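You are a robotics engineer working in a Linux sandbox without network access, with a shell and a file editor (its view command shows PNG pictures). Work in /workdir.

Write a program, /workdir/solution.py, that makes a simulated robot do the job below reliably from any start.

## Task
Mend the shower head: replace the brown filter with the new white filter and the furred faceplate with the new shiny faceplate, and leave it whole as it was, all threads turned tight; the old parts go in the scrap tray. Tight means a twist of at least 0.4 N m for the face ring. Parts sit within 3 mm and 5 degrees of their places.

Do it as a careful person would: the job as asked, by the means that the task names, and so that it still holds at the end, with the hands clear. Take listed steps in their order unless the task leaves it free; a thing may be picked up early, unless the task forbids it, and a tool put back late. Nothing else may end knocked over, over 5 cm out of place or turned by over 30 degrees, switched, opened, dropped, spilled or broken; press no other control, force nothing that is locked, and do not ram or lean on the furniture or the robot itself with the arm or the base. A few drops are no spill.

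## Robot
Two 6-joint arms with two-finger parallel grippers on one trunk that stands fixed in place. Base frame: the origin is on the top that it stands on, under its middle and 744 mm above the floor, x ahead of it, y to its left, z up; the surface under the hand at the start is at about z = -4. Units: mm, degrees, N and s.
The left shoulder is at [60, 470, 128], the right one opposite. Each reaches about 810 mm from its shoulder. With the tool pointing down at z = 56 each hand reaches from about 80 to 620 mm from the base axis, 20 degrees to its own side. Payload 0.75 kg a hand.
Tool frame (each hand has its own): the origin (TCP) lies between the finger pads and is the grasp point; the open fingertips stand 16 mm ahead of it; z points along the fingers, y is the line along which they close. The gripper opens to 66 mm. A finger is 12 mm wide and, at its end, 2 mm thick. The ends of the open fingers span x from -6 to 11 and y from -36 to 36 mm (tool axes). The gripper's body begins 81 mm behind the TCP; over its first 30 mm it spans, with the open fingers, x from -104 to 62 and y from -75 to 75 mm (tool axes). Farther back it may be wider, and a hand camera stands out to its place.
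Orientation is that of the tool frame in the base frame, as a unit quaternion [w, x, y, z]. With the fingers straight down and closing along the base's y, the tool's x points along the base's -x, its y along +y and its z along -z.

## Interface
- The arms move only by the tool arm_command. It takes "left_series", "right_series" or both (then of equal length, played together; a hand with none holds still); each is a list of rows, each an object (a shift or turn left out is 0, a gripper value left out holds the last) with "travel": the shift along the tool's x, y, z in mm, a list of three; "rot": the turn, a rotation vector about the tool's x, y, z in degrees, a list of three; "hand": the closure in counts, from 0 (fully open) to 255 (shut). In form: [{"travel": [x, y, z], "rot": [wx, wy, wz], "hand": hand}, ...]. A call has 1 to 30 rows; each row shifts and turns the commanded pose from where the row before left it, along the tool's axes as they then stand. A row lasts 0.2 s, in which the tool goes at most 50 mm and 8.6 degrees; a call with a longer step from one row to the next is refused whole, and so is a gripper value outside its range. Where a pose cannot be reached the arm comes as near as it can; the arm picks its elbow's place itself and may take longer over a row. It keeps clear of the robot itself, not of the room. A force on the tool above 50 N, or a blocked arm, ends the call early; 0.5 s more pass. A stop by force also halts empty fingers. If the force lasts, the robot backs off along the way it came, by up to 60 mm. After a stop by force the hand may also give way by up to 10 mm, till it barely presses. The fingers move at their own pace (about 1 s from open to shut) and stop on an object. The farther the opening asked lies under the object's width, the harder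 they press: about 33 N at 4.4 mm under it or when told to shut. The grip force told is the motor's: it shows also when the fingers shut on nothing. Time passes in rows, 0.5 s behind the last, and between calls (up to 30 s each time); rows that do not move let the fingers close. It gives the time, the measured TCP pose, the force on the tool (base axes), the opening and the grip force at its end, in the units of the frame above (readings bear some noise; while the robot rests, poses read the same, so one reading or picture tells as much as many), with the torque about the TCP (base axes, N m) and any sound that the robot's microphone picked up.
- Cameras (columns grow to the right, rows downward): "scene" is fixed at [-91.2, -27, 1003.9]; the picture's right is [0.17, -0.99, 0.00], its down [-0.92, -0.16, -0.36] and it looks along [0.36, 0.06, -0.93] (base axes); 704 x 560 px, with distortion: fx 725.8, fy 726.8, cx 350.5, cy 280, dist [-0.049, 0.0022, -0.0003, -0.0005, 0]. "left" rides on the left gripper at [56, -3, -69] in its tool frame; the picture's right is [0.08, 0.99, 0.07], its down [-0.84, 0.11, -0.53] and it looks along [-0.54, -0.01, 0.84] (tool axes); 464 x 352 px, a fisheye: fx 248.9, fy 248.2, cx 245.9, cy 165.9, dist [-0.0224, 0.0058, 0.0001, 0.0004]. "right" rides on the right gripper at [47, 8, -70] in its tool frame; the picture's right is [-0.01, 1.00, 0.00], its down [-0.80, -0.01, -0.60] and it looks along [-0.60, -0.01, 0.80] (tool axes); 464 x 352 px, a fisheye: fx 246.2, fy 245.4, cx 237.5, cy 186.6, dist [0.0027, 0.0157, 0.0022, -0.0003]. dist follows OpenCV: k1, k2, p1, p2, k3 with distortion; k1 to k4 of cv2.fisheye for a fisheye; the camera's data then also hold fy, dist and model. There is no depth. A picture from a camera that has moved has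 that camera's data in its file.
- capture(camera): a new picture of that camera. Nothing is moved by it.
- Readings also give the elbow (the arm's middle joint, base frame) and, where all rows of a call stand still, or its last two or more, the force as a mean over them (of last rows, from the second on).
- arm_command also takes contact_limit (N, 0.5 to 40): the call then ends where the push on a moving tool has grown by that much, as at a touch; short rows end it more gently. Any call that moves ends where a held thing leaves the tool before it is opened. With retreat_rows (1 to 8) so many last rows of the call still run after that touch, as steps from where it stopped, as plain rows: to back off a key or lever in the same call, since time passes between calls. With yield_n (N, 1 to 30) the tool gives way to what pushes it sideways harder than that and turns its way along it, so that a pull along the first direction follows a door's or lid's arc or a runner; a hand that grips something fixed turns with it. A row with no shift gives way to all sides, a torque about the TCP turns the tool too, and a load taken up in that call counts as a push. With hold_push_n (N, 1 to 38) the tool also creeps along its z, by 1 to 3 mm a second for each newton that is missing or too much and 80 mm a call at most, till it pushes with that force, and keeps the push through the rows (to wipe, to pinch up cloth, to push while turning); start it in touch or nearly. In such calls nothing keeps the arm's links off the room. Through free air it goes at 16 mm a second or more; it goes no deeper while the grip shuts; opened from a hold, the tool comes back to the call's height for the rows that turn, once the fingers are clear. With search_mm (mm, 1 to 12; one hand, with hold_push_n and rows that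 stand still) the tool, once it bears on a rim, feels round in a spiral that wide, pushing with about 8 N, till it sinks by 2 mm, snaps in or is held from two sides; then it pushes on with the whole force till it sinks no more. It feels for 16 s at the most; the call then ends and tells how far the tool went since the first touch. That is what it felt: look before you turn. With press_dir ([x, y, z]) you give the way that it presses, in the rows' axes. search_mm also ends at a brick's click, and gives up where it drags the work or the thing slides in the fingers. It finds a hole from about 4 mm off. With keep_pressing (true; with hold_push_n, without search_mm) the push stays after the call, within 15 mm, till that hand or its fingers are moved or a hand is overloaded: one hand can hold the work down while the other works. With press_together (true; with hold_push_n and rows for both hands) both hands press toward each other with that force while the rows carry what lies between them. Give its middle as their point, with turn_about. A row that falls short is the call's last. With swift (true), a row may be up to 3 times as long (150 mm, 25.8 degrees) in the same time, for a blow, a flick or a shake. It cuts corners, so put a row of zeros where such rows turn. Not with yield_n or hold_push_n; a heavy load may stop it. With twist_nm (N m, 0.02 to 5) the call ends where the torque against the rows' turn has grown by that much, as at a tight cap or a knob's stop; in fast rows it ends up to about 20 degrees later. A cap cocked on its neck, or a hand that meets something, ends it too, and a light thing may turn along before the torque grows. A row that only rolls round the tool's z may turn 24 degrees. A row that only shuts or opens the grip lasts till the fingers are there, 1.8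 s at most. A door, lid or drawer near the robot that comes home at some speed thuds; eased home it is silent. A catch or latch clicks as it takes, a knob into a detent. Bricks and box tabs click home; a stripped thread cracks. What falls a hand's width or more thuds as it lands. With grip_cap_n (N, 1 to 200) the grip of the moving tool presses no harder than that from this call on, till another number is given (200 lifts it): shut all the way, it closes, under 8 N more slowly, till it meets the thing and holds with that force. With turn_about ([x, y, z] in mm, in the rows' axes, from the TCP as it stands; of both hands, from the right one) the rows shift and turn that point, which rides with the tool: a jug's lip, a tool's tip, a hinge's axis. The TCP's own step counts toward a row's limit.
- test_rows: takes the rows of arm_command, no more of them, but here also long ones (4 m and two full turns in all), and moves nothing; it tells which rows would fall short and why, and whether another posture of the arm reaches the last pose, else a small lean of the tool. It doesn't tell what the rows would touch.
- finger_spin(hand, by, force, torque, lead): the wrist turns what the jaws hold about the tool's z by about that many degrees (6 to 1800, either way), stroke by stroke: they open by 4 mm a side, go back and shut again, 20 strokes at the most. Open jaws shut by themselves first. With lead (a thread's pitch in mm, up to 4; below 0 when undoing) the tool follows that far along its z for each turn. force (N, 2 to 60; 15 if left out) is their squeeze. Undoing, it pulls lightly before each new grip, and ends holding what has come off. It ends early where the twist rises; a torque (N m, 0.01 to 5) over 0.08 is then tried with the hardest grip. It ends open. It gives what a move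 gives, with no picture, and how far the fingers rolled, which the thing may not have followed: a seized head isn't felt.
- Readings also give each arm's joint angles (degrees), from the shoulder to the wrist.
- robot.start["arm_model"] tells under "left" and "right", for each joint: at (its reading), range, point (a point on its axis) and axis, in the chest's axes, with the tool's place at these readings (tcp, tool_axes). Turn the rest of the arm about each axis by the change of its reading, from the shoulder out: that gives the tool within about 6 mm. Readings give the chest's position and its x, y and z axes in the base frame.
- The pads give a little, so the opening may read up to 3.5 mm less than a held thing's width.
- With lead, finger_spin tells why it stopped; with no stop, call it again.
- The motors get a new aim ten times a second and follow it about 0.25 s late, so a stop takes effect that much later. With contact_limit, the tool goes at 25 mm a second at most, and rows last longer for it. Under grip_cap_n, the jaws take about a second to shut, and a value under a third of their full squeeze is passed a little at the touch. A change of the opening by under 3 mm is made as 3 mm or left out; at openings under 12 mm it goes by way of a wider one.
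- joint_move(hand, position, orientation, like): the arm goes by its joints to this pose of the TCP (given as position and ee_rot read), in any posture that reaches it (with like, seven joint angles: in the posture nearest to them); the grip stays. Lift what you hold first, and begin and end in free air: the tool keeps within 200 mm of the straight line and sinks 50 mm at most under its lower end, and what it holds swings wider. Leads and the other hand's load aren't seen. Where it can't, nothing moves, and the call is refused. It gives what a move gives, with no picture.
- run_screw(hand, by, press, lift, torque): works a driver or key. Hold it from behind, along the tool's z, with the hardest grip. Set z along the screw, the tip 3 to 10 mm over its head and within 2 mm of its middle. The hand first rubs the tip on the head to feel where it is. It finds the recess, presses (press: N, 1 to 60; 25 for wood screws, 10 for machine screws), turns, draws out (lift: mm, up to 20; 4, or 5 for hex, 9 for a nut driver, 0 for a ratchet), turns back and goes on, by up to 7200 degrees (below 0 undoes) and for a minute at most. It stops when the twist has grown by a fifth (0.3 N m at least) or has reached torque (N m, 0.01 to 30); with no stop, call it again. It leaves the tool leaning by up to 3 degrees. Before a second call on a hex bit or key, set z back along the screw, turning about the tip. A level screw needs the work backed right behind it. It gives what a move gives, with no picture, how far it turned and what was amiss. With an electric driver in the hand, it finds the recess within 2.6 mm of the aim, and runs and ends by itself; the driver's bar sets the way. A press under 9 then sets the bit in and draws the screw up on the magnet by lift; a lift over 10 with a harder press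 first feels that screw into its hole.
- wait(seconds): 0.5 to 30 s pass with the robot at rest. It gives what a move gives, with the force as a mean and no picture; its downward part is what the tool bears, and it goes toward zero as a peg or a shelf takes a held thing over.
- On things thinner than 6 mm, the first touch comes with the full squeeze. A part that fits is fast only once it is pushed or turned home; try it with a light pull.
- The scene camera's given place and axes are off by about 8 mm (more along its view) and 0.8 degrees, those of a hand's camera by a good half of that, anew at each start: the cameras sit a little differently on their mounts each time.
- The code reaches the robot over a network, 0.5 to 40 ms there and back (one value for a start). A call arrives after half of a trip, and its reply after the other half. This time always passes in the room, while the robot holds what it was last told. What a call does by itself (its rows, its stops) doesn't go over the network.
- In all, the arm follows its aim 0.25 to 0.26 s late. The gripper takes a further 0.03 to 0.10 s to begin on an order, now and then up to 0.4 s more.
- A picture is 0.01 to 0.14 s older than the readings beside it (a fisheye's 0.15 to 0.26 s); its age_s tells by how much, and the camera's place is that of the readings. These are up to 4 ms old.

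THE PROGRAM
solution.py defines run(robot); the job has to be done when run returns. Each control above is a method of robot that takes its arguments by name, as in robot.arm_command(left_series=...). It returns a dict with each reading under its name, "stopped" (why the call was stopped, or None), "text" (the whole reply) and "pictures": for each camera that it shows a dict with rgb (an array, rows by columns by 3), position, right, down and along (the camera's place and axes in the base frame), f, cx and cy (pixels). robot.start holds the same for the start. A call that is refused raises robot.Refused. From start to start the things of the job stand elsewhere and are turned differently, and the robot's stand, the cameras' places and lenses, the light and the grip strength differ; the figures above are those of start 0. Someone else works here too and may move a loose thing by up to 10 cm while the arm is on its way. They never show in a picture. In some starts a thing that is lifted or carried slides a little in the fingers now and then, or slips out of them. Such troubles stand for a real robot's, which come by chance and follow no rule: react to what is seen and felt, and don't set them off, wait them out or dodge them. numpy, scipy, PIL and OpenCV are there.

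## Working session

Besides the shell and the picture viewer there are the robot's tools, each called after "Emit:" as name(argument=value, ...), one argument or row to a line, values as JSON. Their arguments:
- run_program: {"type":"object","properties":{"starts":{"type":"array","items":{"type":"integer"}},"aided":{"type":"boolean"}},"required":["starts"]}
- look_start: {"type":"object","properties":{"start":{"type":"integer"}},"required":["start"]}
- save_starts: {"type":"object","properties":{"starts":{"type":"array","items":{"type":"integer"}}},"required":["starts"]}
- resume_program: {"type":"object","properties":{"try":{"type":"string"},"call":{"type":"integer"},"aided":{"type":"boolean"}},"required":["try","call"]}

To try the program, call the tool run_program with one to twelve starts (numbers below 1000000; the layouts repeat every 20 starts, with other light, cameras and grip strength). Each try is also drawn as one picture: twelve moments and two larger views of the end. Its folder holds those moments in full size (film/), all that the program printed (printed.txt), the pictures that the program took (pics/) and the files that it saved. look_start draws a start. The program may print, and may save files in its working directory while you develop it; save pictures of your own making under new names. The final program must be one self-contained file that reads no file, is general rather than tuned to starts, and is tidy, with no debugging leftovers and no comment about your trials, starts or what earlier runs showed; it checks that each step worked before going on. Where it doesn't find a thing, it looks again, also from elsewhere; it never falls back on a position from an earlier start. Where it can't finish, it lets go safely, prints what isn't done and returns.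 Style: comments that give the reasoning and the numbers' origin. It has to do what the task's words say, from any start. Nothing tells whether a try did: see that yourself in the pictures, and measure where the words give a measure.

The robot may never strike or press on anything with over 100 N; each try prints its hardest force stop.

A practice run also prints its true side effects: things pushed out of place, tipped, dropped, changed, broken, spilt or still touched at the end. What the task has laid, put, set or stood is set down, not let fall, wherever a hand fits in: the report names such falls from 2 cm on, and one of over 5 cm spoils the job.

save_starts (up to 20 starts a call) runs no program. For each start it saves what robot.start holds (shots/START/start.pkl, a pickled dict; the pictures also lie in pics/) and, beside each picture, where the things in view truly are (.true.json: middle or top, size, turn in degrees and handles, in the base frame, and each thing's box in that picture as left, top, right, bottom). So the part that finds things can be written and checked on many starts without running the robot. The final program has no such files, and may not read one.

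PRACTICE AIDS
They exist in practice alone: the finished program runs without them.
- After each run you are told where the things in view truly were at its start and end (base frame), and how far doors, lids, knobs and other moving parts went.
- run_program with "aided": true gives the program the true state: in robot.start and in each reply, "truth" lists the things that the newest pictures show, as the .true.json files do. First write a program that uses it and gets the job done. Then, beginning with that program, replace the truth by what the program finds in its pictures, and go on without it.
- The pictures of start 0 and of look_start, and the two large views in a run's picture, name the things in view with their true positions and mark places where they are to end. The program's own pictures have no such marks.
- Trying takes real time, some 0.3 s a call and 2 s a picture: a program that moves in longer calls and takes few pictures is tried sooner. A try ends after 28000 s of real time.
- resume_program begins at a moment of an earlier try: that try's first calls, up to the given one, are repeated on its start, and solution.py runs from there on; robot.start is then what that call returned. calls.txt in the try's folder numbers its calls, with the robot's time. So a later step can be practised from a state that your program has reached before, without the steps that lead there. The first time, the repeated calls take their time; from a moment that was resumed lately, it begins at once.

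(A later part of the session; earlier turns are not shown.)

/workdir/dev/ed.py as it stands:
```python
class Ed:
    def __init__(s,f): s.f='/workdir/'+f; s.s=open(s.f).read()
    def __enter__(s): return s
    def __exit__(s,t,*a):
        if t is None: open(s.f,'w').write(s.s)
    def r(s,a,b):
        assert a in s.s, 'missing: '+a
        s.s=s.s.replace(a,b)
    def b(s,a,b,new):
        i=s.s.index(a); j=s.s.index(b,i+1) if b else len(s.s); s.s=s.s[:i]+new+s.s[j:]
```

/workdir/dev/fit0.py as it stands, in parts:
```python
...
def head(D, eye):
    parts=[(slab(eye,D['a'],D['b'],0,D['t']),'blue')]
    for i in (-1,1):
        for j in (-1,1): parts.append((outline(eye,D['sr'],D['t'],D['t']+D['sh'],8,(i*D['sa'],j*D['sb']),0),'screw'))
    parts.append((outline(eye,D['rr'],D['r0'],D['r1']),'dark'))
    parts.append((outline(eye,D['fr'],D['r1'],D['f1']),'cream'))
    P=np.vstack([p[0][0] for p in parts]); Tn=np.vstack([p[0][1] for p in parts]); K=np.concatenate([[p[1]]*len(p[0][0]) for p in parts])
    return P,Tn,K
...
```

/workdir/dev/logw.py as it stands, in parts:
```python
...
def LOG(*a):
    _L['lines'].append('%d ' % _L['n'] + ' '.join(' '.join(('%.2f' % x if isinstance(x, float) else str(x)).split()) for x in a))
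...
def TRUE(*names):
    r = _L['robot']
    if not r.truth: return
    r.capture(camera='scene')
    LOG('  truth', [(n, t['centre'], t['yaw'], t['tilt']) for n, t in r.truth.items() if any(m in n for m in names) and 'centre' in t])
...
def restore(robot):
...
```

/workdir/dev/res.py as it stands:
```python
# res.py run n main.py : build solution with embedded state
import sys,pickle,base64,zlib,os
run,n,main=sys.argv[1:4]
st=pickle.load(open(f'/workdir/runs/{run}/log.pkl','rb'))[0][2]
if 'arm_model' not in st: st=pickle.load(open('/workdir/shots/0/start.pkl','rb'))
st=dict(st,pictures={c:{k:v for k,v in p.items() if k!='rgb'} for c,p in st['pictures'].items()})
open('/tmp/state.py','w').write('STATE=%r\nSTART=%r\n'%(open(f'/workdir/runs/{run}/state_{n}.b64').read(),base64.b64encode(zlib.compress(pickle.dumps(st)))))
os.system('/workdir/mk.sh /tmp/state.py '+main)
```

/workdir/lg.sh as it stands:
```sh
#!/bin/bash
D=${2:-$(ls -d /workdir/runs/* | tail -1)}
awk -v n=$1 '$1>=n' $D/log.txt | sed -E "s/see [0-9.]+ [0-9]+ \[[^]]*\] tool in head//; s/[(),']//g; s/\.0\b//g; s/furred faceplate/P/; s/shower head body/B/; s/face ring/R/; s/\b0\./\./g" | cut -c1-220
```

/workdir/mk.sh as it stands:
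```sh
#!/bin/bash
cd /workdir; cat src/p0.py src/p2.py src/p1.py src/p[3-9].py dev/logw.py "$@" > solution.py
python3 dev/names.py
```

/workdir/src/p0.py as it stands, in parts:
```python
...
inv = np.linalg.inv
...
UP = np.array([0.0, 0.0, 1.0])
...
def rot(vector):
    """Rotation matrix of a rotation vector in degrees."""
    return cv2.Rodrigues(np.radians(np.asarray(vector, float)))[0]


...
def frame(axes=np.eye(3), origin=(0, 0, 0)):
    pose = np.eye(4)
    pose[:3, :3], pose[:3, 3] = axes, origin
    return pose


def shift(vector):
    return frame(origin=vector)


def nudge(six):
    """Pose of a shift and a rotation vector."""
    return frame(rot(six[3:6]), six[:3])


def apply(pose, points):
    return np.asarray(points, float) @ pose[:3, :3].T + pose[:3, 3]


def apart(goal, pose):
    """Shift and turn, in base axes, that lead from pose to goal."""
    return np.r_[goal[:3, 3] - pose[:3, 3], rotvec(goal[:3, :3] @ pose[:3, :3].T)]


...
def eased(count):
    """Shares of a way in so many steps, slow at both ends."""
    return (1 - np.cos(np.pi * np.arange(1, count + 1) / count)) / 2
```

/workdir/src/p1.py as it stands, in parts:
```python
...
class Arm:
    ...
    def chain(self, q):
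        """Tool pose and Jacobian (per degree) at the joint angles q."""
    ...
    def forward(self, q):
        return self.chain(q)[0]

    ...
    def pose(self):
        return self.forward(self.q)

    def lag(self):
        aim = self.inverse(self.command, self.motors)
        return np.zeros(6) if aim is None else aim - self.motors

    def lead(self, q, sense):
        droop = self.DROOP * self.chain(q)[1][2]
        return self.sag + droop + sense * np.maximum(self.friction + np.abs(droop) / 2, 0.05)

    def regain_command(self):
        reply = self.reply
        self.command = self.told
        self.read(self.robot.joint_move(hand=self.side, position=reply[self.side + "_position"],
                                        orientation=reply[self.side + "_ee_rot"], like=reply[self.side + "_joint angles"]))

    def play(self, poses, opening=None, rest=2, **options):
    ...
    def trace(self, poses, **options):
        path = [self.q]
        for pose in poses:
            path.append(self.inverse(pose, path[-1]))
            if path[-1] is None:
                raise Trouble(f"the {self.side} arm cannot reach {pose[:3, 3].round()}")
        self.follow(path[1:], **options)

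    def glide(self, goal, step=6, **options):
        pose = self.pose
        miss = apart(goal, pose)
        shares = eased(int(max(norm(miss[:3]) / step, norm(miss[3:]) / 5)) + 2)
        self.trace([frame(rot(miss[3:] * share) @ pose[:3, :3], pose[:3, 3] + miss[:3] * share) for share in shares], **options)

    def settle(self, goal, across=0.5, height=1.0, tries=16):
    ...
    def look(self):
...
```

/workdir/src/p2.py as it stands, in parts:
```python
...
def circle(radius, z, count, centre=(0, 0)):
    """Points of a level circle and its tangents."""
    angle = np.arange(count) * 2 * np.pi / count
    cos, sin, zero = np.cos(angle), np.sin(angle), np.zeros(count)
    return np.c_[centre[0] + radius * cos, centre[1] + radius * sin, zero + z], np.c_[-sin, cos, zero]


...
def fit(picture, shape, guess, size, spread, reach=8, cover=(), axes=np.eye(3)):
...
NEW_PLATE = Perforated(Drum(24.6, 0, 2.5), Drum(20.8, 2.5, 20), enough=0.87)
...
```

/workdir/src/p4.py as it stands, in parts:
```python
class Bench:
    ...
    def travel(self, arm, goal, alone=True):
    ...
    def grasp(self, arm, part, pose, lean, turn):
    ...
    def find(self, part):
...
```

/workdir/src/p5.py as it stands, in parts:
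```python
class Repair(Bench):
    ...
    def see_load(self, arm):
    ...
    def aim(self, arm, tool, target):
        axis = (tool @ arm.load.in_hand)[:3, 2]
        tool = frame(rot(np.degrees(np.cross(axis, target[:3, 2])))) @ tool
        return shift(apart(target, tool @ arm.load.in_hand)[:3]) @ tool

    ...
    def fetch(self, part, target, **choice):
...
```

```bash
cd /workdir && ./lg.sh 0 | grep -v " see \| closed"
```

```text
0 STEP find the things
5 fingers left 1.00 [-2.37 -1.19 .34]
6 fingers right 1.00 [-1.95 -4.35 -5.74]
30 calib [.9 .97 .98 .93 .89 .86 .91 .9 .89] [ .09 -.26 .03 -.23 -2.52 -1.65] [190.33 -71.71 -10.39] .928 26.31
52 calib [.87 .95 .99 .94 .9 .9 .94 .89 .91] [ 1.21 .97 -.3 -4.52 -.11 3.12] [185.56 -69.32 -12.29] .928 46.03
56 tray [217.5 148.75] 90.00 [167.5 140. ]
58 tray [218.75 147.5 ] 90.00 [165. 137.5]
58 spot white filter [ 262.5 -182.5 -12.29]
58 spot shiny faceplate [280. -77.5 -12.29]
58 STEP take the R off
73 undo 1.63 -.15
85 undo 2.86 -.08
98 undo 4.66 -.14
110 undo 5.91 .00
121 undo 6.51 -.08
123 stand .93 76 [.92 .01 .11]
123 trial [ .87 -.55 8.56] .70 [-.07 -.6 .31]
134 down R 4 [.53 1. .73] [ 1.69 -2.68 21.28]
138 STEP scrap the P
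138 plan P 1.33 left .00
154 tray cells 1712 0
157 tray cells 1084 0
162 down P 4 [ .49 -.64 .57] [-1.04 3.21 14.65]
166 STEP scrap the brown filter
166 SITS brown filter [. . .] .00 25
166 pull plan 11.48
178 hold -1.41 [-1.51 .19 -.13] [-.82 -3.6 11.39]
192 pull 8 [-.16 .53 -.45] -4.25 [ 4.73 -.91 1.35]
193 pull 16 [-.14 .83 3.55] -5.11 [ 4.73 -.81 1.45]
194 pull 24 [.09 .59 8.5 ] -6.28 [ 4.83 -.81 1.45]
195 pull 32 [ .17 .78 13.19] -6.75 [ 4.83 -.71 1.45]
196 pull 40 [ .53 .36 19.78] -6.25 [ 4.83 -.71 1.45]
201 tray cells 1384 0
204 tray cells 1717 0
208 down brown filter 1 [ 1.24 -1.61 1.77] [ 1.33 -.29 8.62]
216 STEP fit the white filter
220 unseen white filter .00
222 candidate white filter [ 262.5 -182.5 -12.29]
224 SITS white filter [ 78.17 -107.56 -47.99] 2.90 20
224 plan white filter .00 right .00
250 slid white filter True [ .79 -.09 .19] [. .]
256 truth [white filter [183 -72 66] -55 1 B [183 -72 38] -85 0]
256 SITS white filter [.18 .29 .18] .30 20
262 home 3 [ .24 -.06 -.15] 4.82
263 home 12 [ .33 -.15 -.19] 14.20
264 home 22 [ .43 -.25 -.19] 25.21
265 home 32 [ .52 -.24 -.08] 34.18
266 home 32 [ .53 -.25 -.07] 35.19
271 truth [white filter [183 -72 65] -55 0 B [183 -72 38] -85 0]
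271 SITS white filter [.31 .39 .39] .45 2.50
271 STEP fit the shiny faceplate
272 unseen shiny faceplate .08
274 candidate shiny faceplate [280. -77.5 -12.29]
276 SITS shiny faceplate [ 94.33 -5.71 -86.54] .26 2
276 plan shiny faceplate 7.31 left .00
305 slid shiny faceplate True [-.28 .56 -.21] [.03 .11]
311 truth [shiny faceplate [183 -71 86] -155 0 B [183 -71 38] -85 0]
311 SITS shiny faceplate [ .6 -. -.8] .81 2
311 STEP screw the R tight
311 SITS R [ -85.93 -109.66 -77.5 ] .12 13
311 plan R .00 right .00
335 orbit 1.20 5.31 [.77 1.69 5.51]
337 orbit 2 5.51 [-.04 1.08 5.51]
339 orbit 2.60 5.51 [1.09 1.59 5.29]
341 orbit 3.20 5.29 [1.76 1.81 5.36]
341 slid R False [1.76 1.81 9.21] [.98 1.72]
342 truth [R [185 -68 92] -84 2 B [183 -72 38] -86 0]
358 orbit 1.20 5.00 [.65 1.9 5.59]
360 orbit 2 5.59 [.69 2.52 5.3 ]
362 orbit 2.60 5.30 [1.12 1.53 5.37]
364 orbit 3.20 5.37 [1.43 2.12 5.37]
364 slid R False [1.43 2.12 9.22] [2.09 .9 ]
365 truth [R [186 -69 92] -84 2 B [183 -72 38] -86 0]
377 orbit 1.20 5.46 [.02 1.64 5.62]
379 orbit 2 5.62 [.72 1.06 5.55]
381 orbit 2.60 5.55 [1.01 1.96 5.58]
383 orbit 3.20 5.58 [.71 1.86 5.4 ]
383 slid R False [.71 1.86 9.26] [2.18 .95]
384 truth [R [185 -69 92] -84 2 B [183 -71 38] -86 1]
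400 orbit 1.20 5.39 [.89 2.17 5.15]
402 orbit 2 5.15 [1.29 1.98 5.31]
404 orbit 2.60 5.31 [1.51 2.17 5.3 ]
406 orbit 3.20 5.30 [.91 1.37 5.15]
406 slid R False [.91 1.37 9. ] [1.91 2.26]
407 truth [R [185 -68 92] -84 1 B [183 -72 38] -86 1]
408 TROUBLE the R does not go onto its seat
409 truth [white filter [183 -71 65] -55 0 shiny faceplate [184 -71 86] -154 0 R [185 -70 113] -84 1 P [218 177 4] -89 0 leaflet [435 -48 123] -90 0 B [183 -71 38] -86 0 scrap tray [216 144 6] -90 0 brown filter [218 109
420 down R 1 [.88 2.04 1.89] [-.82 .23 14.94]
425 STEP screw the R tight
427 unseen R .08
429 candidate R [ 197.5 -200. -12.29]
431 SITS R [ 14.12 -127.24 -76.69] 1.99 13
431 plan R .00 right .00
459 slid R True [-1.97 -.97 -1.23] [1.7 1.35]
475 settle 7 8 [-.23 1.85 -.47 .2 .08 .11]
482 screw 3.36 .11
496 screw 1.96 .13
511 screw .63 .12
523 ! arm_command 1132.00 {stopped: stopped in row 14 right hand: the torque grew by the amount asked; the commanded pose is now the measured one stopped in row 14 right hand: the torque grew by the amount asked; the com
535 settle 7 8 [-.11 .26 -1.68 .4 .13 -1.05]
543 tight .12 [. .09 .38 .52 .6 .62 .78]
548 truth [R [183 -72 76] -157 0 B [183 -72 38] -89 0]
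548 SITS R [ .08 .29 -.53] 1.14 15
548 SITS R [ .08 .29 -.53] 1.14 2.50
548 STEP take the hands away
550 END
```

```bash
cd /workdir && cat > dev/e7.py <<'EOF'
def main(robot):
    trials(restore(robot))
def trials(self):
    arm, ring = self.ring_arm, self.ring
    self.find(ring)
    target = shift(apply(self.head.pose, UP * 92 * self.size))
    self.fetch(ring, target, arms=[arm], leans=[0]); tool = self.grasp(arm, ring, target, 0, 0)
    self.travel(arm, tool)
    for k in range(16):
        aside = rot(UP * 137.5 * (k // 2))[:, 0] * (1.5 if k > 3 else 0)
        for h in (32, 15, 14):
            P = self.see_load(arm)
            holes = fit(P, NEW_PLATE, self.new_plate.pose, self.size, (2, 2, .3, 0.5, 0.5, 0.1), 8)
            if holes.share > 0.87: target[:2, 3] = holes.pose[:2, 3]
            tool = self.aim(arm, tool, shift(aside) @ target); arm.glide(shift(UP * h) @ tool, step=4)
        if k % 2 == 0:
            arm.settle(shift(UP * 13.4) @ tool, 0.45, 1.5)
            arm.glide(shift(UP * 6.5) @ tool, step=3, free=False)
            LOG('TRIAL orbit', k, aside[:2], apart(target, self.head.pose)[:2], apart(arm.pose, tool)[:3], arm.force[2])
            for j, radius in enumerate((2, 3.5, 5)):
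                if arm.pose[2, 3] - tool[2, 3] < 7.5: break
                out = []
                for quarter in np.split(circle(radius, 6, 24)[0], 4):
                    arm.trace([shift(p) @ tool for p in quarter], free=False); out += [apart(arm.pose, tool)[:3].round(1)]
                LOG('  orbit', radius, *out)
        else:
            out = -tool[:3, 0]; lip = shift(target[:3, 3] + UP * 14 * self.size)
            cocked = lip @ frame(rot(np.cross(UP, out) * 8)) @ inv(lip) @ tool
            arm.glide(shift(UP * 16 + out * 3) @ cocked); arm.settle(shift(UP * 15 + out * 3) @ cocked, 0.8, 1.5)
            o = []
            for z, x, base in ((7, 3, cocked), (6.5, -2, cocked), (5, -1, tool)):
                arm.glide(shift(UP * z + out * x) @ base, step=1.5, free=False); o += [apart(arm.pose, base)[:3].round(1)]
            LOG('TRIAL tilt', k, aside[:2], apart(target, self.head.pose)[:2], *o)
        arm.glide(shift(UP * 30) @ tool, step=3, free=False); TRUE('ring', 'body')
    TRUE('shiny', 'body')
EOF
python3 dev/res.py 022_start1 311 dev/e7.py
```

```text
(no output)
```

Emit:
resume_program(
  try="022_start1",
  call=311,
  aided=true,
)

```text
start 1: the program ran to its end; ended at 1035 s after 269 calls; force stops 0; side effects: sh ring is still touched; picture: runs/023_start1/film.png
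truly, at the start (base frame, mm): white filter middle [258.0, -183.0, 16.0], turned -73.0 degrees; shiny faceplate middle [276.0, -79.0, 0.0], turned 134.0 degrees; face ring middle [183.0, -72.0, 76.0], turned -86.0 degrees; furred faceplate middle [183.0, -72.0, 86.0], turned -86.0 degrees; scrap top [216.0, 146.0, -5.0], turned -90.0 degrees; leaflet middle [435.0, -48.0, 123.0], turned -90.0 degrees; shower head body middle [183.0, -72.0, 38.0], turned -86.0 degrees; scrap tray middle [216.0, 146.0, 6.0], turned -90.0 degrees
truly, at the end (base frame, mm): white filter middle [183.0, -71.0, 65.0], turned -57.0 degrees; shiny faceplate middle [183.0, -70.0, 86.0], turned -146.0 degrees; face ring middle [182.0, -73.0, 112.0], turned -83.0 degrees; brown filter middle [218.0, 109.0, 20.0], turned -74.0 degrees; furred faceplate middle [218.0, 177.0, 4.0], turned -89.0 degrees; scrap top [216.0, 144.0, -5.0], turned -90.0 degrees; shower head body middle [183.0, -72.0, 38.0], turned -86.0 degrees; leaflet middle [435.0, -48.0, 123.0], turned -90.0 degrees; scrap tray middle [216.0, 144.0, 6.0], turned -90.0 degrees
```

```bash
cd /workdir && ./lg.sh 0 | grep -v "see R"; ./lg.sh 0 | grep "see R" | awk '{printf "%s ",$4}'
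```

```text
1 plan R .00 right .00
11 closed R -.61
22 TRIAL orbit 0 [. .] [1. 1.67] [-.06 -.38 6.12] 2.93
24 truth [R [184 -71 113] -83 1 B [183 -71 38] -85 0]
29 stand 1.00 66 [-.9 .16 -.07]
35 TRIAL tilt 1 [. .] [1.18 2.04] [1.3 2.8 7.6] [-1.3 -1. 7.7] [ .9 -.1 9.4]
37 truth [R [183 -70 113] -83 2 B [183 -71 38] -85 0]
45 TRIAL orbit 2 [-. .] [1.55 .64] [-.15 1.48 9.41] 11.14
49 orbit 2 [-.1 3.5 9.5] [-1.6 2. 9.2] [-2.1 -.1 9.1] [1. .5 9.6]
53 orbit 3.50 [1. 4.5 9.5] [-3.1 2.2 9. ] [-3. -1. 9.2] [1.7 1.6 9.7]
57 orbit 5 [1.5 5.6 9.5] [-2.5 1.9 9.1] [-2.2 -2.7 9.4] [2.9 .7 9.7]
59 truth [R [184 -71 113] -83 2 B [183 -71 38] -86 0]
71 TRIAL tilt 3 [-. .] [.65 1.97] [.4 2.8 8. ] [-1.1 -.8 7.8] [ .6 -.3 9.6]
73 truth [R [182 -70 113] -83 2 B [183 -71 38] -86 0]
81 TRIAL orbit 4 [ .13 -1.49] [1.37 .53] [.64 1.23 9.4 ] 6.69
85 orbit 2 [-.5 3.4 9.1] [-1.9 2. 9. ] [-1.2 -.7 9. ] [.8 .3 9.4]
89 orbit 3.50 [.4 4.4 9.3] [-4.3 2.6 8.5] [-1.8 -1.2 9.1] [1.4 .9 9.3]
93 orbit 5 [1. 6.2 9.2] [-5.4 3. 8.1] [-2.2 -2.9 9.2] [2.7 .6 9.6]
95 truth [R [184 -73 112] -83 2 B [183 -72 38] -86 0]
106 TRIAL tilt 5 [ .13 -1.49] [.99 .41] [.7 3.6 7.3] [-.3 -.6 7.4] [.6 1.4 9. ]
108 truth [R [184 -73 114] -83 2 B [183 -71 38] -86 0]
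116 TRIAL orbit 6 [.91 1.19] [1.61 .52] [.41 .98 9.25] 9.79
120 orbit 2 [-.1 2.9 8.9] [-.6 1.8 9.1] [-.6 .1 9.2] [1.4 1.3 9.5]
124 orbit 3.50 [.9 3.9 9.1] [-2. 2.1 9.1] [-3.1 -.5 8.9] [1.2 1.5 9.3]
128 orbit 5 [1.2 5.9 9.6] [-2.9 2.7 8.9] [-1.8 -3.5 9. ] [2.6 1.1 9.4]
130 truth [R [185 -70 114] -83 1 B [183 -71 38] -86 0]
140 TRIAL tilt 7 [.91 1.19] [2.25 1.79] [.5 3.7 8.5] [-.6 -.9 8.3] [.2 .2 9.5]
142 truth [R [186 -69 113] -83 2 B [183 -72 38] -86 0]
150 TRIAL orbit 8 [-1.48 -.26] [2.38 1.48] [1.25 .5 8.85] 8.47
154 orbit 2 [-.4 3.6 7.1] [-2.4 .3 4.5] [-.4 -2. 5.3] [1.7 .3 6.5]
156 truth [R [183 -70 112] -83 1 B [183 -71 38] -86 0]
167 TRIAL tilt 9 [-1.48 -.26] [1.49 1.61] [1.6 3.4 8.1] [ .5 -.5 8. ] [. .2 9. ]
169 truth [R [183 -70 112] -83 2 B [183 -71 38] -86 0]
178 TRIAL orbit 10 [ 1.27 -.81] [1.01 1.53] [.68 1.09 9.08] 9.79
182 orbit 2 [.8 2.3 9.2] [-.6 .5 9.1] [-.9 -.4 9. ] [1.1 1. 9.1]
186 orbit 3.50 [1.3 4.1 9.6] [-1.5 2.4 9.3] [-1. -1.6 9.1] [1.7 .9 9.3]
190 orbit 5 [2.5 5.3 9.6] [-1.9 1.4 9.1] [-2.5 -2.1 9.2] [1.7 2.3 9.4]
192 truth [R [185 -71 113] -83 1 B [183 -71 38] -86 0]
202 TRIAL tilt 11 [ 1.27 -.81] [1.76 1.73] [1. 4.4 8.9] [-.4 .3 9.4] [.8 .6 9.7]
204 truth [R [185 -72 111] -83 2 B [183 -71 38] -86 0]
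219 TRIAL orbit 12 [-.39 1.45] [1.73 1.28] [.62 1.05 9.58] 13.12
223 orbit 2 [1.1 2.4 9.8] [-.6 .9 9.7] [-.5 -.1 9.7] [.7 1.2 9.9]
227 orbit 3.50 [1.5 3.3 9.8] [-1.3 1.4 9.6] [-1.6 -.7 9.7] [1.3 1.5 9.6]
231 orbit 5 [ 1.5 5.3 10.4] [-1.7 1.5 9.7] [-1.7 -2.9 9.8] [1.7 1.7 9.7]
233 truth [R [184 -69 112] -83 1 B [183 -71 38] -86 0]
243 TRIAL tilt 13 [-.39 1.45] [2. 2.29] [.9 3.5 8.5] [-.4 -.7 8.3] [.1 .4 9.7]
245 truth [R [184 -68 112] -83 1 B [183 -71 38] -86 0]
252 TRIAL orbit 14 [-.69 -1.33] [1.16 1.49] [.24 .34 6.03] 2.83
254 truth [R [183 -71 111] -83 1 B [183 -71 38] -86 0]
266 TRIAL tilt 15 [-.69 -1.33] [.99 1.01] [1. 3.4 7.3] [-.2 -1.3 7.1] [ .2 -.4 9.4]
268 truth [R [182 -73 112] -83 2 B [183 -72 38] -86 0]
269 truth [shiny faceplate [183 -70 86] -146 0 B [183 -72 38] -86 0]
.70 .78 .76 .75 .74 .70 .70 .69 .67 .70 .67 .69 .71 .73 .67 .68 .73 .70 .67 .69 .65 .69 .66 .68 .68 .72 .72 .70 .66 .70 .67 .71 .76 .70 .71 .67 .66 .69 .71 .66 .69 .66 .64 .70 .72 .65 .69 .69 .75 .68 .68 .69 
```

```bash
cd /workdir && cat > dev/e7.py <<'EOF'
def main(robot):
    trials(restore(robot))
def trials(self):
    arm, ring = self.ring_arm, self.ring
    self.find(ring)
    target = shift(apply(self.head.pose, UP * 92 * self.size))
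    self.fetch(ring, target, arms=[arm], leans=[0]); tool = self.grasp(arm, ring, target, 0, 0)
    self.travel(arm, tool)
    for k in range(20):
        kind = 'ABCE'[k % 4]
        aside = rot(UP * 72 * (k // 4))[:, 0] * 1.5
        for h in (32, 15, 14):
            P = self.see_load(arm)
            holes = fit(P, NEW_PLATE, self.new_plate.pose, self.size, (2, 2, .3, 0.5, 0.5, 0.1), 8)
            if holes.share > 0.87: target[:2, 3] = holes.pose[:2, 3]
            tool = self.aim(arm, tool, shift(aside) @ target); arm.glide(shift(UP * h) @ tool, step=4)
        o = []; lip = shift(target[:3, 3] + UP * 12 * self.size)
        def cocked(out, a): return lip @ frame(rot(np.cross(UP, out) * a)) @ inv(lip) @ tool
        def rel():
            P = arm.look(); holes = fit(P, NEW_PLATE, self.new_plate.pose, self.size, (2, 2, .3, 0.5, 0.5, 0.1), 8)
            return (apply(arm.pose @ ring.in_hand, UP * 12 * self.size) - apply(holes.pose, UP * 20 * self.size)).round(1)
        def note(): o.append(rel()); return o[-1][2] < -2
        if kind == 'A':
            out = -tool[:3, 0]
            arm.glide(shift(UP * 16 + out * 3) @ cocked(out, 8))
            for z, x, a in ((7, 3, 8), (7, -6, 8), (6, -6, 3), (5, -6, -1)):
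                arm.glide(shift(UP * z + out * x) @ cocked(out, a), step=1.5, free=False); note()
        else:
            arm.settle(shift(UP * 13.4) @ tool, 0.45, 1.5)
            arm.glide(shift(UP * 6.5) @ tool, step=3, free=False)
            if not note():
                if kind == 'B':
                    try: arm.play([], rest=10, hold_push_n=6, search_mm=4)
                    except Trouble as t: pass
                    if k < 4: LOG(arm.reply['text'][:400])
                    arm.regain_command(); note()
                if kind == 'C':
                    for j in range(6):
                        arm.trace([shift(rot(UP * 360 * s)[:, 0] * (1 + (j + s) * .6) + UP * 6) @ tool @ nudge([0, 0, 0, 0, 0, 25 * np.sin(6.283 * s * 3)]) for s in np.linspace(0, 1, 27)], free=False)
                        if note(): break
                if kind == 'E':
                    for j in range(3):
                        arm.trace([shift(UP * 5.5) @ cocked(rot(UP * 540 * s)[:, 0], min(6, 40 * s, 20 * (1 - s))) for s in np.linspace(0, 1, 27)], free=False)
                        if note(): break
        LOG('TRIAL', kind, *o)
        arm.glide(shift(UP * 30) @ tool, step=3, free=False)
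    TRUE('shiny', 'body')
EOF
python3 dev/res.py 022_start1 311 dev/e7.py
```

```text
(no output)
```

Emit:
resume_program(
  try="022_start1",
  call=311,
  aided=true,
)

```text
start 1: the program ran to its end; ended at 1309 s after 352 calls; force stops 0; side effects: sh ring is still touched; picture: runs/024_start1/film.png
truly, at the start (base frame, mm): white filter middle [258.0, -183.0, 16.0], turned -73.0 degrees; shiny faceplate middle [276.0, -79.0, 0.0], turned 134.0 degrees; face ring middle [183.0, -72.0, 76.0], turned -86.0 degrees; furred faceplate middle [183.0, -72.0, 86.0], turned -86.0 degrees; scrap top [216.0, 146.0, -5.0], turned -90.0 degrees; leaflet middle [435.0, -48.0, 123.0], turned -90.0 degrees; shower head body middle [183.0, -72.0, 38.0], turned -86.0 degrees; scrap tray middle [216.0, 146.0, 6.0], turned -90.0 degrees
truly, at the end (base frame, mm): shiny faceplate middle [184.0, -72.0, 86.0], turned -54.0 degrees; face ring middle [185.0, -72.0, 113.0], turned -82.0 degrees; brown filter middle [218.0, 109.0, 20.0], turned -74.0 degrees; furred faceplate middle [218.0, 177.0, 4.0], turned -89.0 degrees; scrap top [216.0, 144.0, -5.0], turned -90.0 degrees; shower head body middle [183.0, -72.0, 38.0], turned -87.0 degrees; leaflet middle [435.0, -48.0, 123.0], turned -90.0 degrees; scrap tray middle [216.0, 144.0, 6.0], turned -90.0 degrees
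```

```bash
cd /workdir && ./lg.sh 0 | grep -v "see R\|stand"
```

```text
1 plan R .00 right .00
11 closed R -.51
29 TRIAL A [2.6 3. .4] [-.1 -1.2 -.8] [-.3 -1.5 -2.4] [-.2 -1.5 -3.5]
41 ! arm_command 710.60 {the right tool went since the first touch: [.1 -.3 -.4]}
41 clock: 710.6 left_position: [284.8 390 244.2] left_ee_rot: [.002 .172 .984 -.04] left_wrist_force: [3.9 -2.4 4] left_mean force: [4.8 -2.18 3.34] left_torque: [.07 .01 -.03] left_grip_width: 63.4 left_finger_force: 0 
43 TRIAL B [ 1.6 -.7 1.2] [ 3.4 -.8 .8]
70 TRIAL C [2. 1. .8] [ .3 -1.3 -1.8] [ .1 -1.1 -1.2] [ 4.2 .9 -1.3] [ 4.3 .7 -1.1] [ 4.2 1.1 -1.3] [ 4. .9 -1.7]
88 TRIAL E [1.3 .3 1.5] [1.4 .8 1.7] [1.7 1.2 1.5] [1.6 1.4 1.7]
104 TRIAL A [ 1.2 2.7 -.1] [1. 2.3 .6] [.9 2. 1.1] [.8 1.8 1.8]
127 ! arm_command 886.50 {the right tool went since the first touch: [1.5 .3 0]}
129 TRIAL B [.6 1.5 1.5] [1.5 2.2 1.3]
157 TRIAL C [.8 1.8 1.9] [2.9 .4 1.9] [ 2.9 2.4 -.7] [ 7.8 1.8 -1.1] [2.2 2.7 .6] [ 6.6 3.2 -1.1] [ 4.7 5.7 -1.1]
173 TRIAL E [.4 1. 1.1] [1.9 1.6 .9] [1.7 1.3 1. ] [1.8 1.4 1. ]
189 TRIAL A [ .6 3.2 -.3] [.4 2.9 .1] [.3 2.5 .8] [.2 2.2 1.6]
200 ! arm_command 1046.40 {the right tool went since the first touch: [1.9 0 -.2]}
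202 TRIAL B [-.4 .9 1.5] [-.3 2.5 1.2]
225 TRIAL C [-.8 1.6 1.5] [2.9 .9 1.4] [-.3 -1.2 -1.5] [ 2.3 2.2 -2.3]
241 TRIAL E [-. .2 1.4] [-.3 1.3 1.7] [-.2 1.7 1.6] [-.1 2. 1.6]
257 TRIAL A [2. 1.8 .2] [-.2 -1.4 -.8] [-.3 -1.6 -2.5] [-.4 -1.8 -3.6]
268 ! arm_command 1176.50 {the right tool went since the first touch: [-4 7.6 -1.5]}
270 TRIAL B [-1. -.4 .5] [-.9 7.9 -1.1]
279 TRIAL C [-1. -.7 -2.8]
290 TRIAL E [-.5 -.8 -1.7] [-.5 -1.5 -3.7]
306 TRIAL A [2.4 1.1 1.3] [1.7 .2 1.3] [ 1.4 -.3 1. ] [-.5 -2.4 -3.2]
319 ! arm_command 1255.50 {the right tool went since the first touch: [3.9 -7.5 -2.1]}
321 TRIAL B [ .5 -2. .8] [ 3.7 -3. -1.1]
334 TRIAL C [ 1. -1.8 1.4] [-.3 -2.4 -2.2]
350 TRIAL E [ .7 -1.4 1.4] [ .9 -1.5 1.4] [-.2 -1.6 -2.9]
352 truth [shiny faceplate [184 -72 86] -54 0 B [183 -72 38] -87 0]
```

```bash
cd /workdir && python3 - <<'EOF'
import sys; sys.path.insert(0,'dev')
from ed import Ed
with Ed('src/p1.py') as e:
    e.r('''    def feel_down(self''','''    def dip(self, depth):
        """Lower the tool by the shoulder alone. Friction locks the other joints, so it does not wander."""
        aim = self.motors + self.lag()
        shoulder = self.motors[1] + self.lead(self.q, 1)[1] - depth / self.chain(self.q)[1][2, 1]
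        self.play([self.forward(np.r_[aim[0], angle, aim[2:]]) for angle in aim[1] + eased(4) * (shoulder - aim[1])])

    def feel_down(self''')
EOF
cat > dev/e7.py <<'EOF'
def main(robot):
    trials(restore(robot))
def trials(self):
    arm, ring = self.ring_arm, self.ring
    self.find(ring)
    target = shift(apply(self.head.pose, UP * 92 * self.size))
    self.fetch(ring, target, arms=[arm], leans=[0]); tool = self.grasp(arm, ring, target, 0, 0)
    self.travel(arm, tool); LOG(arm.chain(arm.q)[1][2])
    for k in range(20):
        aside = rot(UP * 137.5 * k)[:, 0] * 0.5 * (k > 9)
        for h in (32, 15, 12.5):
            P = self.see_load(arm)
            holes = fit(P, NEW_PLATE, self.new_plate.pose, self.size, (2, 2, 3, 0.5, 0.5, 0.1), 8)
            if holes.share > 0.87: target = shift(apply(holes.pose, UP * 20 * self.size) - UP * 21.65 * self.size)
            tool = self.aim(arm, tool, shift(aside) @ target); arm.glide(shift(UP * h) @ tool, step=4)
        o = []
        def rel():
            P = arm.look(); holes = fit(P, NEW_PLATE, self.new_plate.pose, self.size, (2, 2, 3, 0.5, 0.5, 0.1), 8)
            return (apply(arm.pose @ ring.in_hand, UP * 12 * self.size) - apply(holes.pose, UP * 20 * self.size)).round(1)
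        def note(): o.append(rel()); return o[-1][2] < -2
        n = arm.settle(shift(UP * 11.5) @ tool, 0.3, 1.0); a = apart(arm.pose, tool)[:3]; note()
        arm.dip(8); note()
        LOG('TRIAL', n, a.round(1), apart(arm.pose, tool)[:3].round(1), *o)
        arm.glide(shift(UP * 30) @ tool, step=3, free=False)
    TRUE('shiny', 'body')
EOF
python3 dev/res.py 022_start1 311 dev/e7.py
```

```text
(no output)
```

Emit:
resume_program(
  try="022_start1",
  call=311,
  aided=true,
)

```text
start 1: the program ran to its end; ended at 1010 s after 335 calls; force stops 0; side effects: sh ring is still touched; picture: runs/025_start1/film.png
truly, at the start (base frame, mm): white filter middle [258.0, -183.0, 16.0], turned -73.0 degrees; shiny faceplate middle [276.0, -79.0, 0.0], turned 134.0 degrees; face ring middle [183.0, -72.0, 76.0], turned -86.0 degrees; furred faceplate middle [183.0, -72.0, 86.0], turned -86.0 degrees; scrap top [216.0, 146.0, -5.0], turned -90.0 degrees; leaflet middle [435.0, -48.0, 123.0], turned -90.0 degrees; shower head body middle [183.0, -72.0, 38.0], turned -86.0 degrees; scrap tray middle [216.0, 146.0, 6.0], turned -90.0 degrees
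truly, at the end (base frame, mm): shiny faceplate middle [182.0, -70.0, 86.0], turned -153.0 degrees; face ring middle [183.0, -71.0, 113.0], turned -83.0 degrees; brown filter middle [218.0, 109.0, 20.0], turned -74.0 degrees; furred faceplate middle [218.0, 177.0, 4.0], turned -89.0 degrees; scrap top [216.0, 144.0, -5.0], turned -90.0 degrees; shower head body middle [183.0, -71.0, 38.0], turned -85.0 degrees; leaflet middle [435.0, -48.0, 123.0], turned -90.0 degrees; scrap tray middle [216.0, 144.0, 6.0], turned -90.0 degrees
```

```bash
cd /workdir && ./lg.sh 0 | grep -v "see R\|stand"; python3 dev/res.py 017_start8 344 dev/e7.py
```

```text
1 plan R .00 right .00
11 closed R -.51
14 [ . -7.32 -5.09 -.01 -. . ]
33 TRIAL 10 [ .2 -. 11. ] [-.1 1.1 9.2] [ .3 -. 2.1] [-. .7 .3]
44 TRIAL 1 [ .2 -.1 11.2] [-.2 .7 8.7] [-. -.2 2.2] [-.6 .3 -.2]
60 TRIAL 6 [ . -.2 11.4] [.9 1.3 9.3] [-.4 -.5 2. ] [-.8 . -.1]
82 TRIAL 12 [ .3 .3 11.8] [. .3 4.1] [.2 .2 2.6] [-.3 . -5.2]
94 TRIAL 2 [-.1 -.2 11.8] [-.1 -.5 2.7] [-.2 -.2 2.5] [-.3 -.2 -6.5]
112 TRIAL 8 [ .4 -.1 11.4] [-.9 .7 8.9] [ .6 -.3 2.5] [-1. .1 .1]
127 TRIAL 5 [ .1 .1 11.7] [-.6 -.9 9.1] [ . -.1 2.5] [-1.2 -.7 -.2]
143 TRIAL 6 [-.1 -.3 11.6] [-.8 -1.4 3.3] [ .1 -.1 2.1] [-.7 -.9 -6.1]
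154 TRIAL 1 [ .1 .3 11.8] [-.1 .6 9.4] [ .1 -.1 2.8] [.1 .4 .4]
176 TRIAL 12 [-.5 .1 11.2] [.1 .3 8.7] [-.7 .1 2.4] [-1. -.2 -.2]
194 TRIAL 8 [ . -.1 11.3] [-.1 .7 9.5] [ .1 -.5 2.2] [.3 .4 .6]
211 TRIAL 7 [-. -.2 10.8] [-.3 .2 4.9] [ . -.1 2. ] [-.7 -1.2 -4.1]
221 TRIAL 0 [ .2 .1 12.1] [.4 .7 8.9] [-.6 -.5 3. ] [-. -1.3 -.2]
239 TRIAL 8 [ .2 -.3 10.9] [.3 .6 9.7] [ .8 -.5 1.4] [.8 .2 .6]
258 TRIAL 9 [ .3 .2 11.6] [-.1 -.3 8.9] [-.4 .7 2.4] [-.6 .4 .2]
273 TRIAL 5 [-.2 -. 11.6] [-1.5 -1.3 1.8] [-.5 -.6 2.5] [-.7 -1.1 -7.4]
286 TRIAL 3 [-.1 .1 11.4] [-.5 -.9 2.6] [. .3 2. ] [-.2 -.4 -6.6]
299 TRIAL 3 [ .1 .2 11. ] [-.3 -1.1 5.3] [-.5 -.2 1.9] [-.6 -1.3 -3.8]
319 TRIAL 10 [ .5 . 11. ] [.3 1.5 9.3] [ .7 -.4 1.9] [1. 1. .3]
333 TRIAL 4 [ .2 . 11. ] [.4 1.1 8.9] [.1 .5 1.7] [.5 .9 .1]
335 truth [shiny faceplate [182 -70 86] -153 0 B [183 -71 38] -85 0]
```

Emit:
resume_program(
  try="017_start8",
  call=344,
  aided=true,
)

```text
start 8: the program ran to its end; ended at 1141 s after 403 calls; force stops 0; side effects: sh ring is still touched; picture: runs/026_start8/film.png
truly, at the start (base frame, mm): white filter middle [96.0, 6.0, 22.0], turned -99.0 degrees; shiny faceplate middle [108.0, -262.0, 5.0], turned 129.0 degrees; face ring middle [241.0, -11.0, 88.0], turned -103.0 degrees; furred faceplate middle [241.0, -11.0, 100.0], turned -103.0 degrees; scrap top [269.0, 243.0, -2.0], turned -136.0 degrees; leaflet middle [496.0, -155.0, 120.0], turned -93.0 degrees; shower head body middle [241.0, -11.0, 46.0], turned -103.0 degrees; scrap tray middle [269.0, 243.0, 8.0], turned -136.0 degrees
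truly, at the end (base frame, mm): shiny faceplate middle [240.0, -10.0, 100.0], turned 118.0 degrees; face ring middle [242.0, -9.0, 127.0], turned -109.0 degrees; brown filter middle [247.0, 220.0, 26.0], turned -87.0 degrees; furred faceplate middle [295.0, 266.0, 8.0], turned -19.0 degrees; scrap top [269.0, 243.0, -2.0], turned -136.0 degrees; shower head body middle [241.0, -10.0, 46.0], turned -103.0 degrees; scrap tray middle [269.0, 243.0, 8.0], turned -136.0 degrees; leaflet middle [496.0, -155.0, 120.0], turned -93.0 degrees
```

```bash
cd /workdir && ./lg.sh 0 | grep -v "see R\|stand"
```

```text
1 plan R 2.00 right .00
14 closed R -.58
17 [ . -8.62 -5.24 -. -.01 -. ]
36 TRIAL 10 [ .3 . 12.5] [.6 .3 6. ] [ .6 -. 2.5] [ .4 .2 -4.1]
55 TRIAL 9 [-.2 .2 11.9] [-.2 -1.2 5.5] [.2 .3 1.8] [-.3 -1. -4.5]
68 TRIAL 3 [ .1 . 12.2] [ .4 -1.1 9.6] [ .5 -.2 2.4] [ .8 -1.3 -.3]
89 TRIAL 11 [ .1 .4 10.8] [.6 .8 9.7] [.8 .6 .7] [ 1. 1. -.2]
112 settle 15 16 [ .22 1.97 1.21 .2 -.29 .12]
115 TRIAL 15 [-.2 -2. 10.3] [-2.8 1.8 9.7] [ .1 -1.9 -.1] [ .1 -1.7 -.7]
137 TRIAL 12 [-.1 .1 11.1] [.1 .2 4.1] [ .3 -.2 1.3] [-. . -5.7]
151 TRIAL 4 [-. -.1 12.1] [ .3 -.4 10.1] [ .6 -.1 2. ] [ .4 -.9 . ]
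171 TRIAL 10 [ .4 . 11.6] [.5 .5 9.9] [ 1. -.4 1.6] [ 1.4 .2 -.3]
190 TRIAL 9 [ . -.4 11.6] [ 1.1 .6 10. ] [ .4 -.5 1.1] [ 1.1 .8 -.4]
207 TRIAL 7 [-.1 -.3 11.4] [-.3 -.4 10.1] [ .9 -.4 1.2] [ 1.4 -.2 -.4]
228 TRIAL 11 [ . . 12.2] [.4 1.5 9.8] [ .7 -.5 2.3] [ 1.1 -.1 -.3]
244 TRIAL 6 [-.1 . 11. ] [-.9 . 9.9] [.8 .5 1.3] [ .1 .9 -.1]
259 TRIAL 5 [-. -. 11.4] [1.5 1.1 9.9] [ .6 -.1 1.6] [1.6 1. .1]
276 TRIAL 7 [-.2 -.3 11.4] [.2 .5 9.7] [ .7 -.3 1.7] [ .8 .1 -.2]
298 TRIAL 12 [ .1 -.1 13. ] [ .4 -.2 6.3] [-.3 -. 2.9] [-.5 -.3 -3.7]
321 settle 15 16 [ .63 2.3 .1 .69 .31 -.28]
324 TRIAL 15 [-.6 -2.3 11.4] [-.2 -.5 9.8] [-.2 -2.6 1.7] [ .2 -1.3 .1]
335 TRIAL 1 [-.2 -. 11.6] [ .8 1. 10.2] [.6 .2 1.9] [1.4 1.6 .2]
352 TRIAL 7 [ .1 . 12. ] [ .1 2.4 10.4] [.3 .3 2.2] [-.1 2.2 .5]
376 TRIAL 14 [ .1 .2 11.5] [-. -.6 10.2] [ .8 -.4 1.5] [ .6 -1.3 .1]
398 settle 15 16 [-.21 .37 -.51 -.47 .21 -.16]
401 TRIAL 15 [ .2 -.4 12. ] [-1. .4 10.3] [1.5 .2 2. ] [-.1 1.2 .3]
403 truth [shiny faceplate [240 -10 100] 118 0 B [241 -10 46] -103 0]
```

```bash
cd /workdir && cat > dev/e7.py <<'EOF'
def main(robot):
    trials(restore(robot))
def trials(self):
    arm, ring = self.ring_arm, self.ring
    self.find(ring)
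    target = shift(apply(self.head.pose, UP * 92 * self.size))
    self.fetch(ring, target, arms=[arm], leans=[0]); level = self.grasp(arm, ring, target, 0, 0)
    self.travel(arm, level)
    for k in range(16):
        aside = rot(UP * 137.5 * (k // 2))[:, 0] * 1.2 * (k > 5)
        for h in (32, 17, 17):
            P = self.see_load(arm)
            holes = fit(P, NEW_PLATE, self.new_plate.pose, self.size, (2, 2, 3, 0.5, 0.5, 0.1), 8)
            if holes.share > 0.87: target = shift(apply(holes.pose, UP * 20 * self.size) - UP * 11.6 * self.size)
            tool = self.aim(arm, level, shift(aside) @ target); arm.glide(shift(UP * (h - 9)) @ tool, step=4)
        o = []; lip = shift(target[:3, 3] + UP * 11.6 * self.size)
        def rel():
            P = arm.look(); holes = fit(P, NEW_PLATE, self.new_plate.pose, self.size, (2, 2, 3, 0.5, 0.5, 0.1), 8)
            return (apply(arm.pose @ ring.in_hand, UP * 11.6 * self.size) - apply(holes.pose, UP * 20 * self.size)).round(1)
        out = tool[:3, 0] * (1 if k % 2 else -1)
        def cocked(a): return lip @ frame(rot(np.cross(UP, out) * a)) @ inv(lip) @ tool
        for z, x, a in ((7, 3, 11), (1.3, 3, 11), (1.3, -5, 11), (-3, -5, 0), (-5, -2, 0)):
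            arm.glide(shift(UP * z + out * x) @ cocked(a), step=1.5, free=x > 0)
            if z < 7 and x > 0: arm.settle(shift(UP * z + out * x) @ cocked(a), 1.0, 0.6)
            o.append(rel())
        LOG('TRIAL', k % 2, *o[1:], 'IN' * int(o[-1][2] < -2))
        arm.glide(shift(UP * 21) @ tool, step=3, free=False)
    TRUE('shiny', 'body')
EOF
python3 dev/res.py 022_start1 311 dev/e7.py
```

```text
(no output)
```

Emit:
resume_program(
  try="022_start1",
  call=311,
  aided=true,
)

```text
start 1: the program ran to its end; ended at 1012 s after 322 calls; force stops 0; side effects: sh ring is still touched; picture: runs/027_start1/film.png
truly, at the start (base frame, mm): white filter middle [258.0, -183.0, 16.0], turned -73.0 degrees; shiny faceplate middle [276.0, -79.0, 0.0], turned 134.0 degrees; face ring middle [183.0, -72.0, 76.0], turned -86.0 degrees; furred faceplate middle [183.0, -72.0, 86.0], turned -86.0 degrees; scrap top [216.0, 146.0, -5.0], turned -90.0 degrees; leaflet middle [435.0, -48.0, 123.0], turned -90.0 degrees; shower head body middle [183.0, -72.0, 38.0], turned -86.0 degrees; scrap tray middle [216.0, 146.0, 6.0], turned -90.0 degrees
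truly, at the end (base frame, mm): shiny faceplate middle [184.0, -70.0, 86.0], turned -155.0 degrees; face ring middle [184.0, -73.0, 115.0], turned -84.0 degrees; brown filter middle [218.0, 109.0, 20.0], turned -74.0 degrees; furred faceplate middle [218.0, 177.0, 4.0], turned -89.0 degrees; scrap top [216.0, 144.0, -5.0], turned -90.0 degrees; shower head body middle [183.0, -71.0, 38.0], turned -86.0 degrees; leaflet middle [435.0, -48.0, 123.0], turned -90.0 degrees; scrap tray middle [216.0, 144.0, 6.0], turned -90.0 degrees
```

```bash
cd /workdir && ./lg.sh 0 | grep -v "see R\|stand"; python3 dev/res.py 017_start8 344 dev/e7.py
```

```text
1 plan R .00 right .00
11 closed R -.51
34 TRIAL 0 [1. 2.7 1.3] [-.1 -1. .1] [-.1 -1.2 -3.5] [-. -.1 -4.7] IN
54 TRIAL 1 [-.2 -1.9 -.2] [1.6 2.1 1. ] [ 1.8 2.5 -2.9] [ 1.3 2.5 -3.9] IN
75 TRIAL 0 [1. 2.1 1.3] [-. -.9 -.2] [-.2 -1. -4. ] [-.2 -1. -4.6] IN
92 TRIAL 1 [-.9 -3. .7] [-.4 -.3 1.5] [-.2 .3 -2.9] [-.1 .4 -3.8] IN
111 TRIAL 0 [1.1 2.2 1.3] [-.2 -1. -.2] [-.1 -1.2 -3.9] [-. .2 -4.6] IN
130 TRIAL 1 [-1.3 -3.3 .3] [4. 5.7 3.3] [ .4 4.9 -2.5] [ 4.1 2.1 -2.6] IN
150 TRIAL 0 [1.7 4.8 1.8] [ .3 .4 -1. ] [ .3 -.5 -3. ] [ .2 -.3 -3.1] IN
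168 TRIAL 1 [-.5 -2.6 .6] [4.2 1.7 1.1] [ .5 4.9 -2.8] [ .1 .3 -3.4] IN
185 TRIAL 0 [.5 2. 1.7] [-.6 -.9 -. ] [-.4 -1.1 -4.2] [-.5 .1 -4.9] IN
203 TRIAL 1 [-1.2 -4.1 . ] [-3.6 3.4 -.4] [-3.4 4.1 -5.1] [-.2 .3 -3.6] IN
224 TRIAL 0 [2. 2.3 1.8] [-.3 -1. -.2] [-.4 -1.2 -4.1] [-.4 -1.5 -4.5] IN
241 TRIAL 1 [ .4 -3.2 1. ] [.2 4.3 1.4] [ .1 4.8 -2.6] [-. .4 -3.8] IN
265 TRIAL 0 [.6 3.1 2.4] [-.4 -.9 -.5] [-.5 -1.1 -4.5] [ . -.1 -5. ] IN
283 TRIAL 1 [-1.5 -1.1 -. ] [3.3 5.7 2.3] [ .4 5.1 -2.6] [-.1 .2 -2.9] IN
302 TRIAL 0 [.4 1.5 1.5] [-.3 -1. .1] [-.4 -1.1 -4. ] [-.1 -1.2 -4.4] IN
320 TRIAL 1 [-1.1 -3.8 .1] [ .1 -.5 .4] [-. .1 -2.4] [ .3 -. -3.5] IN
322 truth [shiny faceplate [184 -70 86] -155 0 B [183 -71 38] -86 0]
```

Emit:
resume_program(
  try="017_start8",
  call=344,
  aided=true,
)

```text
start 8: the program ran to its end; ended at 1072 s after 329 calls; force stops 0; side effects: sh ring is still touched; picture: runs/028_start8/film.png
truly, at the start (base frame, mm): white filter middle [96.0, 6.0, 22.0], turned -99.0 degrees; shiny faceplate middle [108.0, -262.0, 5.0], turned 129.0 degrees; face ring middle [241.0, -11.0, 88.0], turned -103.0 degrees; furred faceplate middle [241.0, -11.0, 100.0], turned -103.0 degrees; scrap top [269.0, 243.0, -2.0], turned -136.0 degrees; leaflet middle [496.0, -155.0, 120.0], turned -93.0 degrees; shower head body middle [241.0, -11.0, 46.0], turned -103.0 degrees; scrap tray middle [269.0, 243.0, 8.0], turned -136.0 degrees
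truly, at the end (base frame, mm): shiny faceplate middle [242.0, -11.0, 100.0], turned 113.0 degrees; face ring middle [241.0, -12.0, 125.0], turned -111.0 degrees; brown filter middle [247.0, 220.0, 26.0], turned -87.0 degrees; furred faceplate middle [295.0, 266.0, 8.0], turned -19.0 degrees; scrap top [269.0, 243.0, -2.0], turned -136.0 degrees; shower head body middle [241.0, -10.0, 46.0], turned -103.0 degrees; scrap tray middle [269.0, 243.0, 8.0], turned -136.0 degrees; leaflet middle [496.0, -155.0, 120.0], turned -93.0 degrees
```

```bash
cd /workdir && ./lg.sh 0 | grep -v "see R\|stand"
```

```text
1 plan R 2.00 right .00
13 closed R -.58
42 TRIAL 0 [.8 2.3 .8] [ 3. -3.1 -2.1] [-2.3 -2.8 -.9] [-2.3 -2.4 -1. ] 
65 TRIAL 1 [-1.5 -1.9 1. ] [2.4 3.3 3.1] [ 2.7 4.5 -2.3] [ .2 .4 -3.3] IN
82 TRIAL 0 [1.5 2.5 1.6] [ . -1. -.7] [-.2 -1. -4.9] [ .2 . -5.9] IN
100 TRIAL 1 [-1.1 -2.4 1.2] [ . -.1 2.4] [.4 . .1] [ .5 .2 -.4] 
118 TRIAL 0 [1.5 2.5 .8] [-.3 -1.2 -.8] [-.3 -1.3 -4.2] [ .1 .2 -5.2] IN
140 TRIAL 1 [-1.6 -2.3 .2] [2.3 3.6 2.3] [-.1 .2 -3.3] [ .1 .6 -4.5] IN
163 TRIAL 0 [1.5 2.9 .7] [-.2 -1.1 -.7] [-.1 -.9 -4.3] [ .4 -. -5.4] IN
185 TRIAL 1 [ .4 -1.3 1.5] [3.4 3.5 1.8] [ 2.8 3.4 -1.7] [ .2 .1 -3.6] IN
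205 TRIAL 0 [.3 2. 1.5] [-.9 -.5 -.3] [-.8 -.7 -4.3] [-.9 -.9 -4.4] IN
223 TRIAL 1 [-.9 -2.7 .7] [ .2 -.2 .8] [-.1 .1 -3.3] [ . .4 -4.2] IN
241 TRIAL 0 [2.7 2.1 1.7] [ .2 -.9 -.5] [-.4 -1.2 -3.5] [ .2 .3 -5.8] IN
258 TRIAL 1 [-.1 -3.5 -.3] [ .2 -.5 .9] [ . -. -3.] [ .2 .2 -3.8] IN
275 TRIAL 0 [1.4 3.9 1.8] [-.9 -1. -.7] [-1. -1. -4.2] [-.4 .2 -4.3] IN
293 TRIAL 1 [-.4 -1.6 1.3] [2.8 2.7 2.3] [ .1 . -3. ] [ .3 .4 -4.5] IN
310 TRIAL 0 [1. 1.3 2.6] [-.7 -.9 -.3] [-.5 -1.2 -4. ] [-.3 -1. -5.2] IN
327 TRIAL 1 [-1.7 -3.9 -.1] [ .1 -. .1] [ .2 .3 -4.3] [ .3 .4 -4.6] IN
329 truth [shiny faceplate [242 -11 100] 113 0 B [241 -10 46] -103 0]
```

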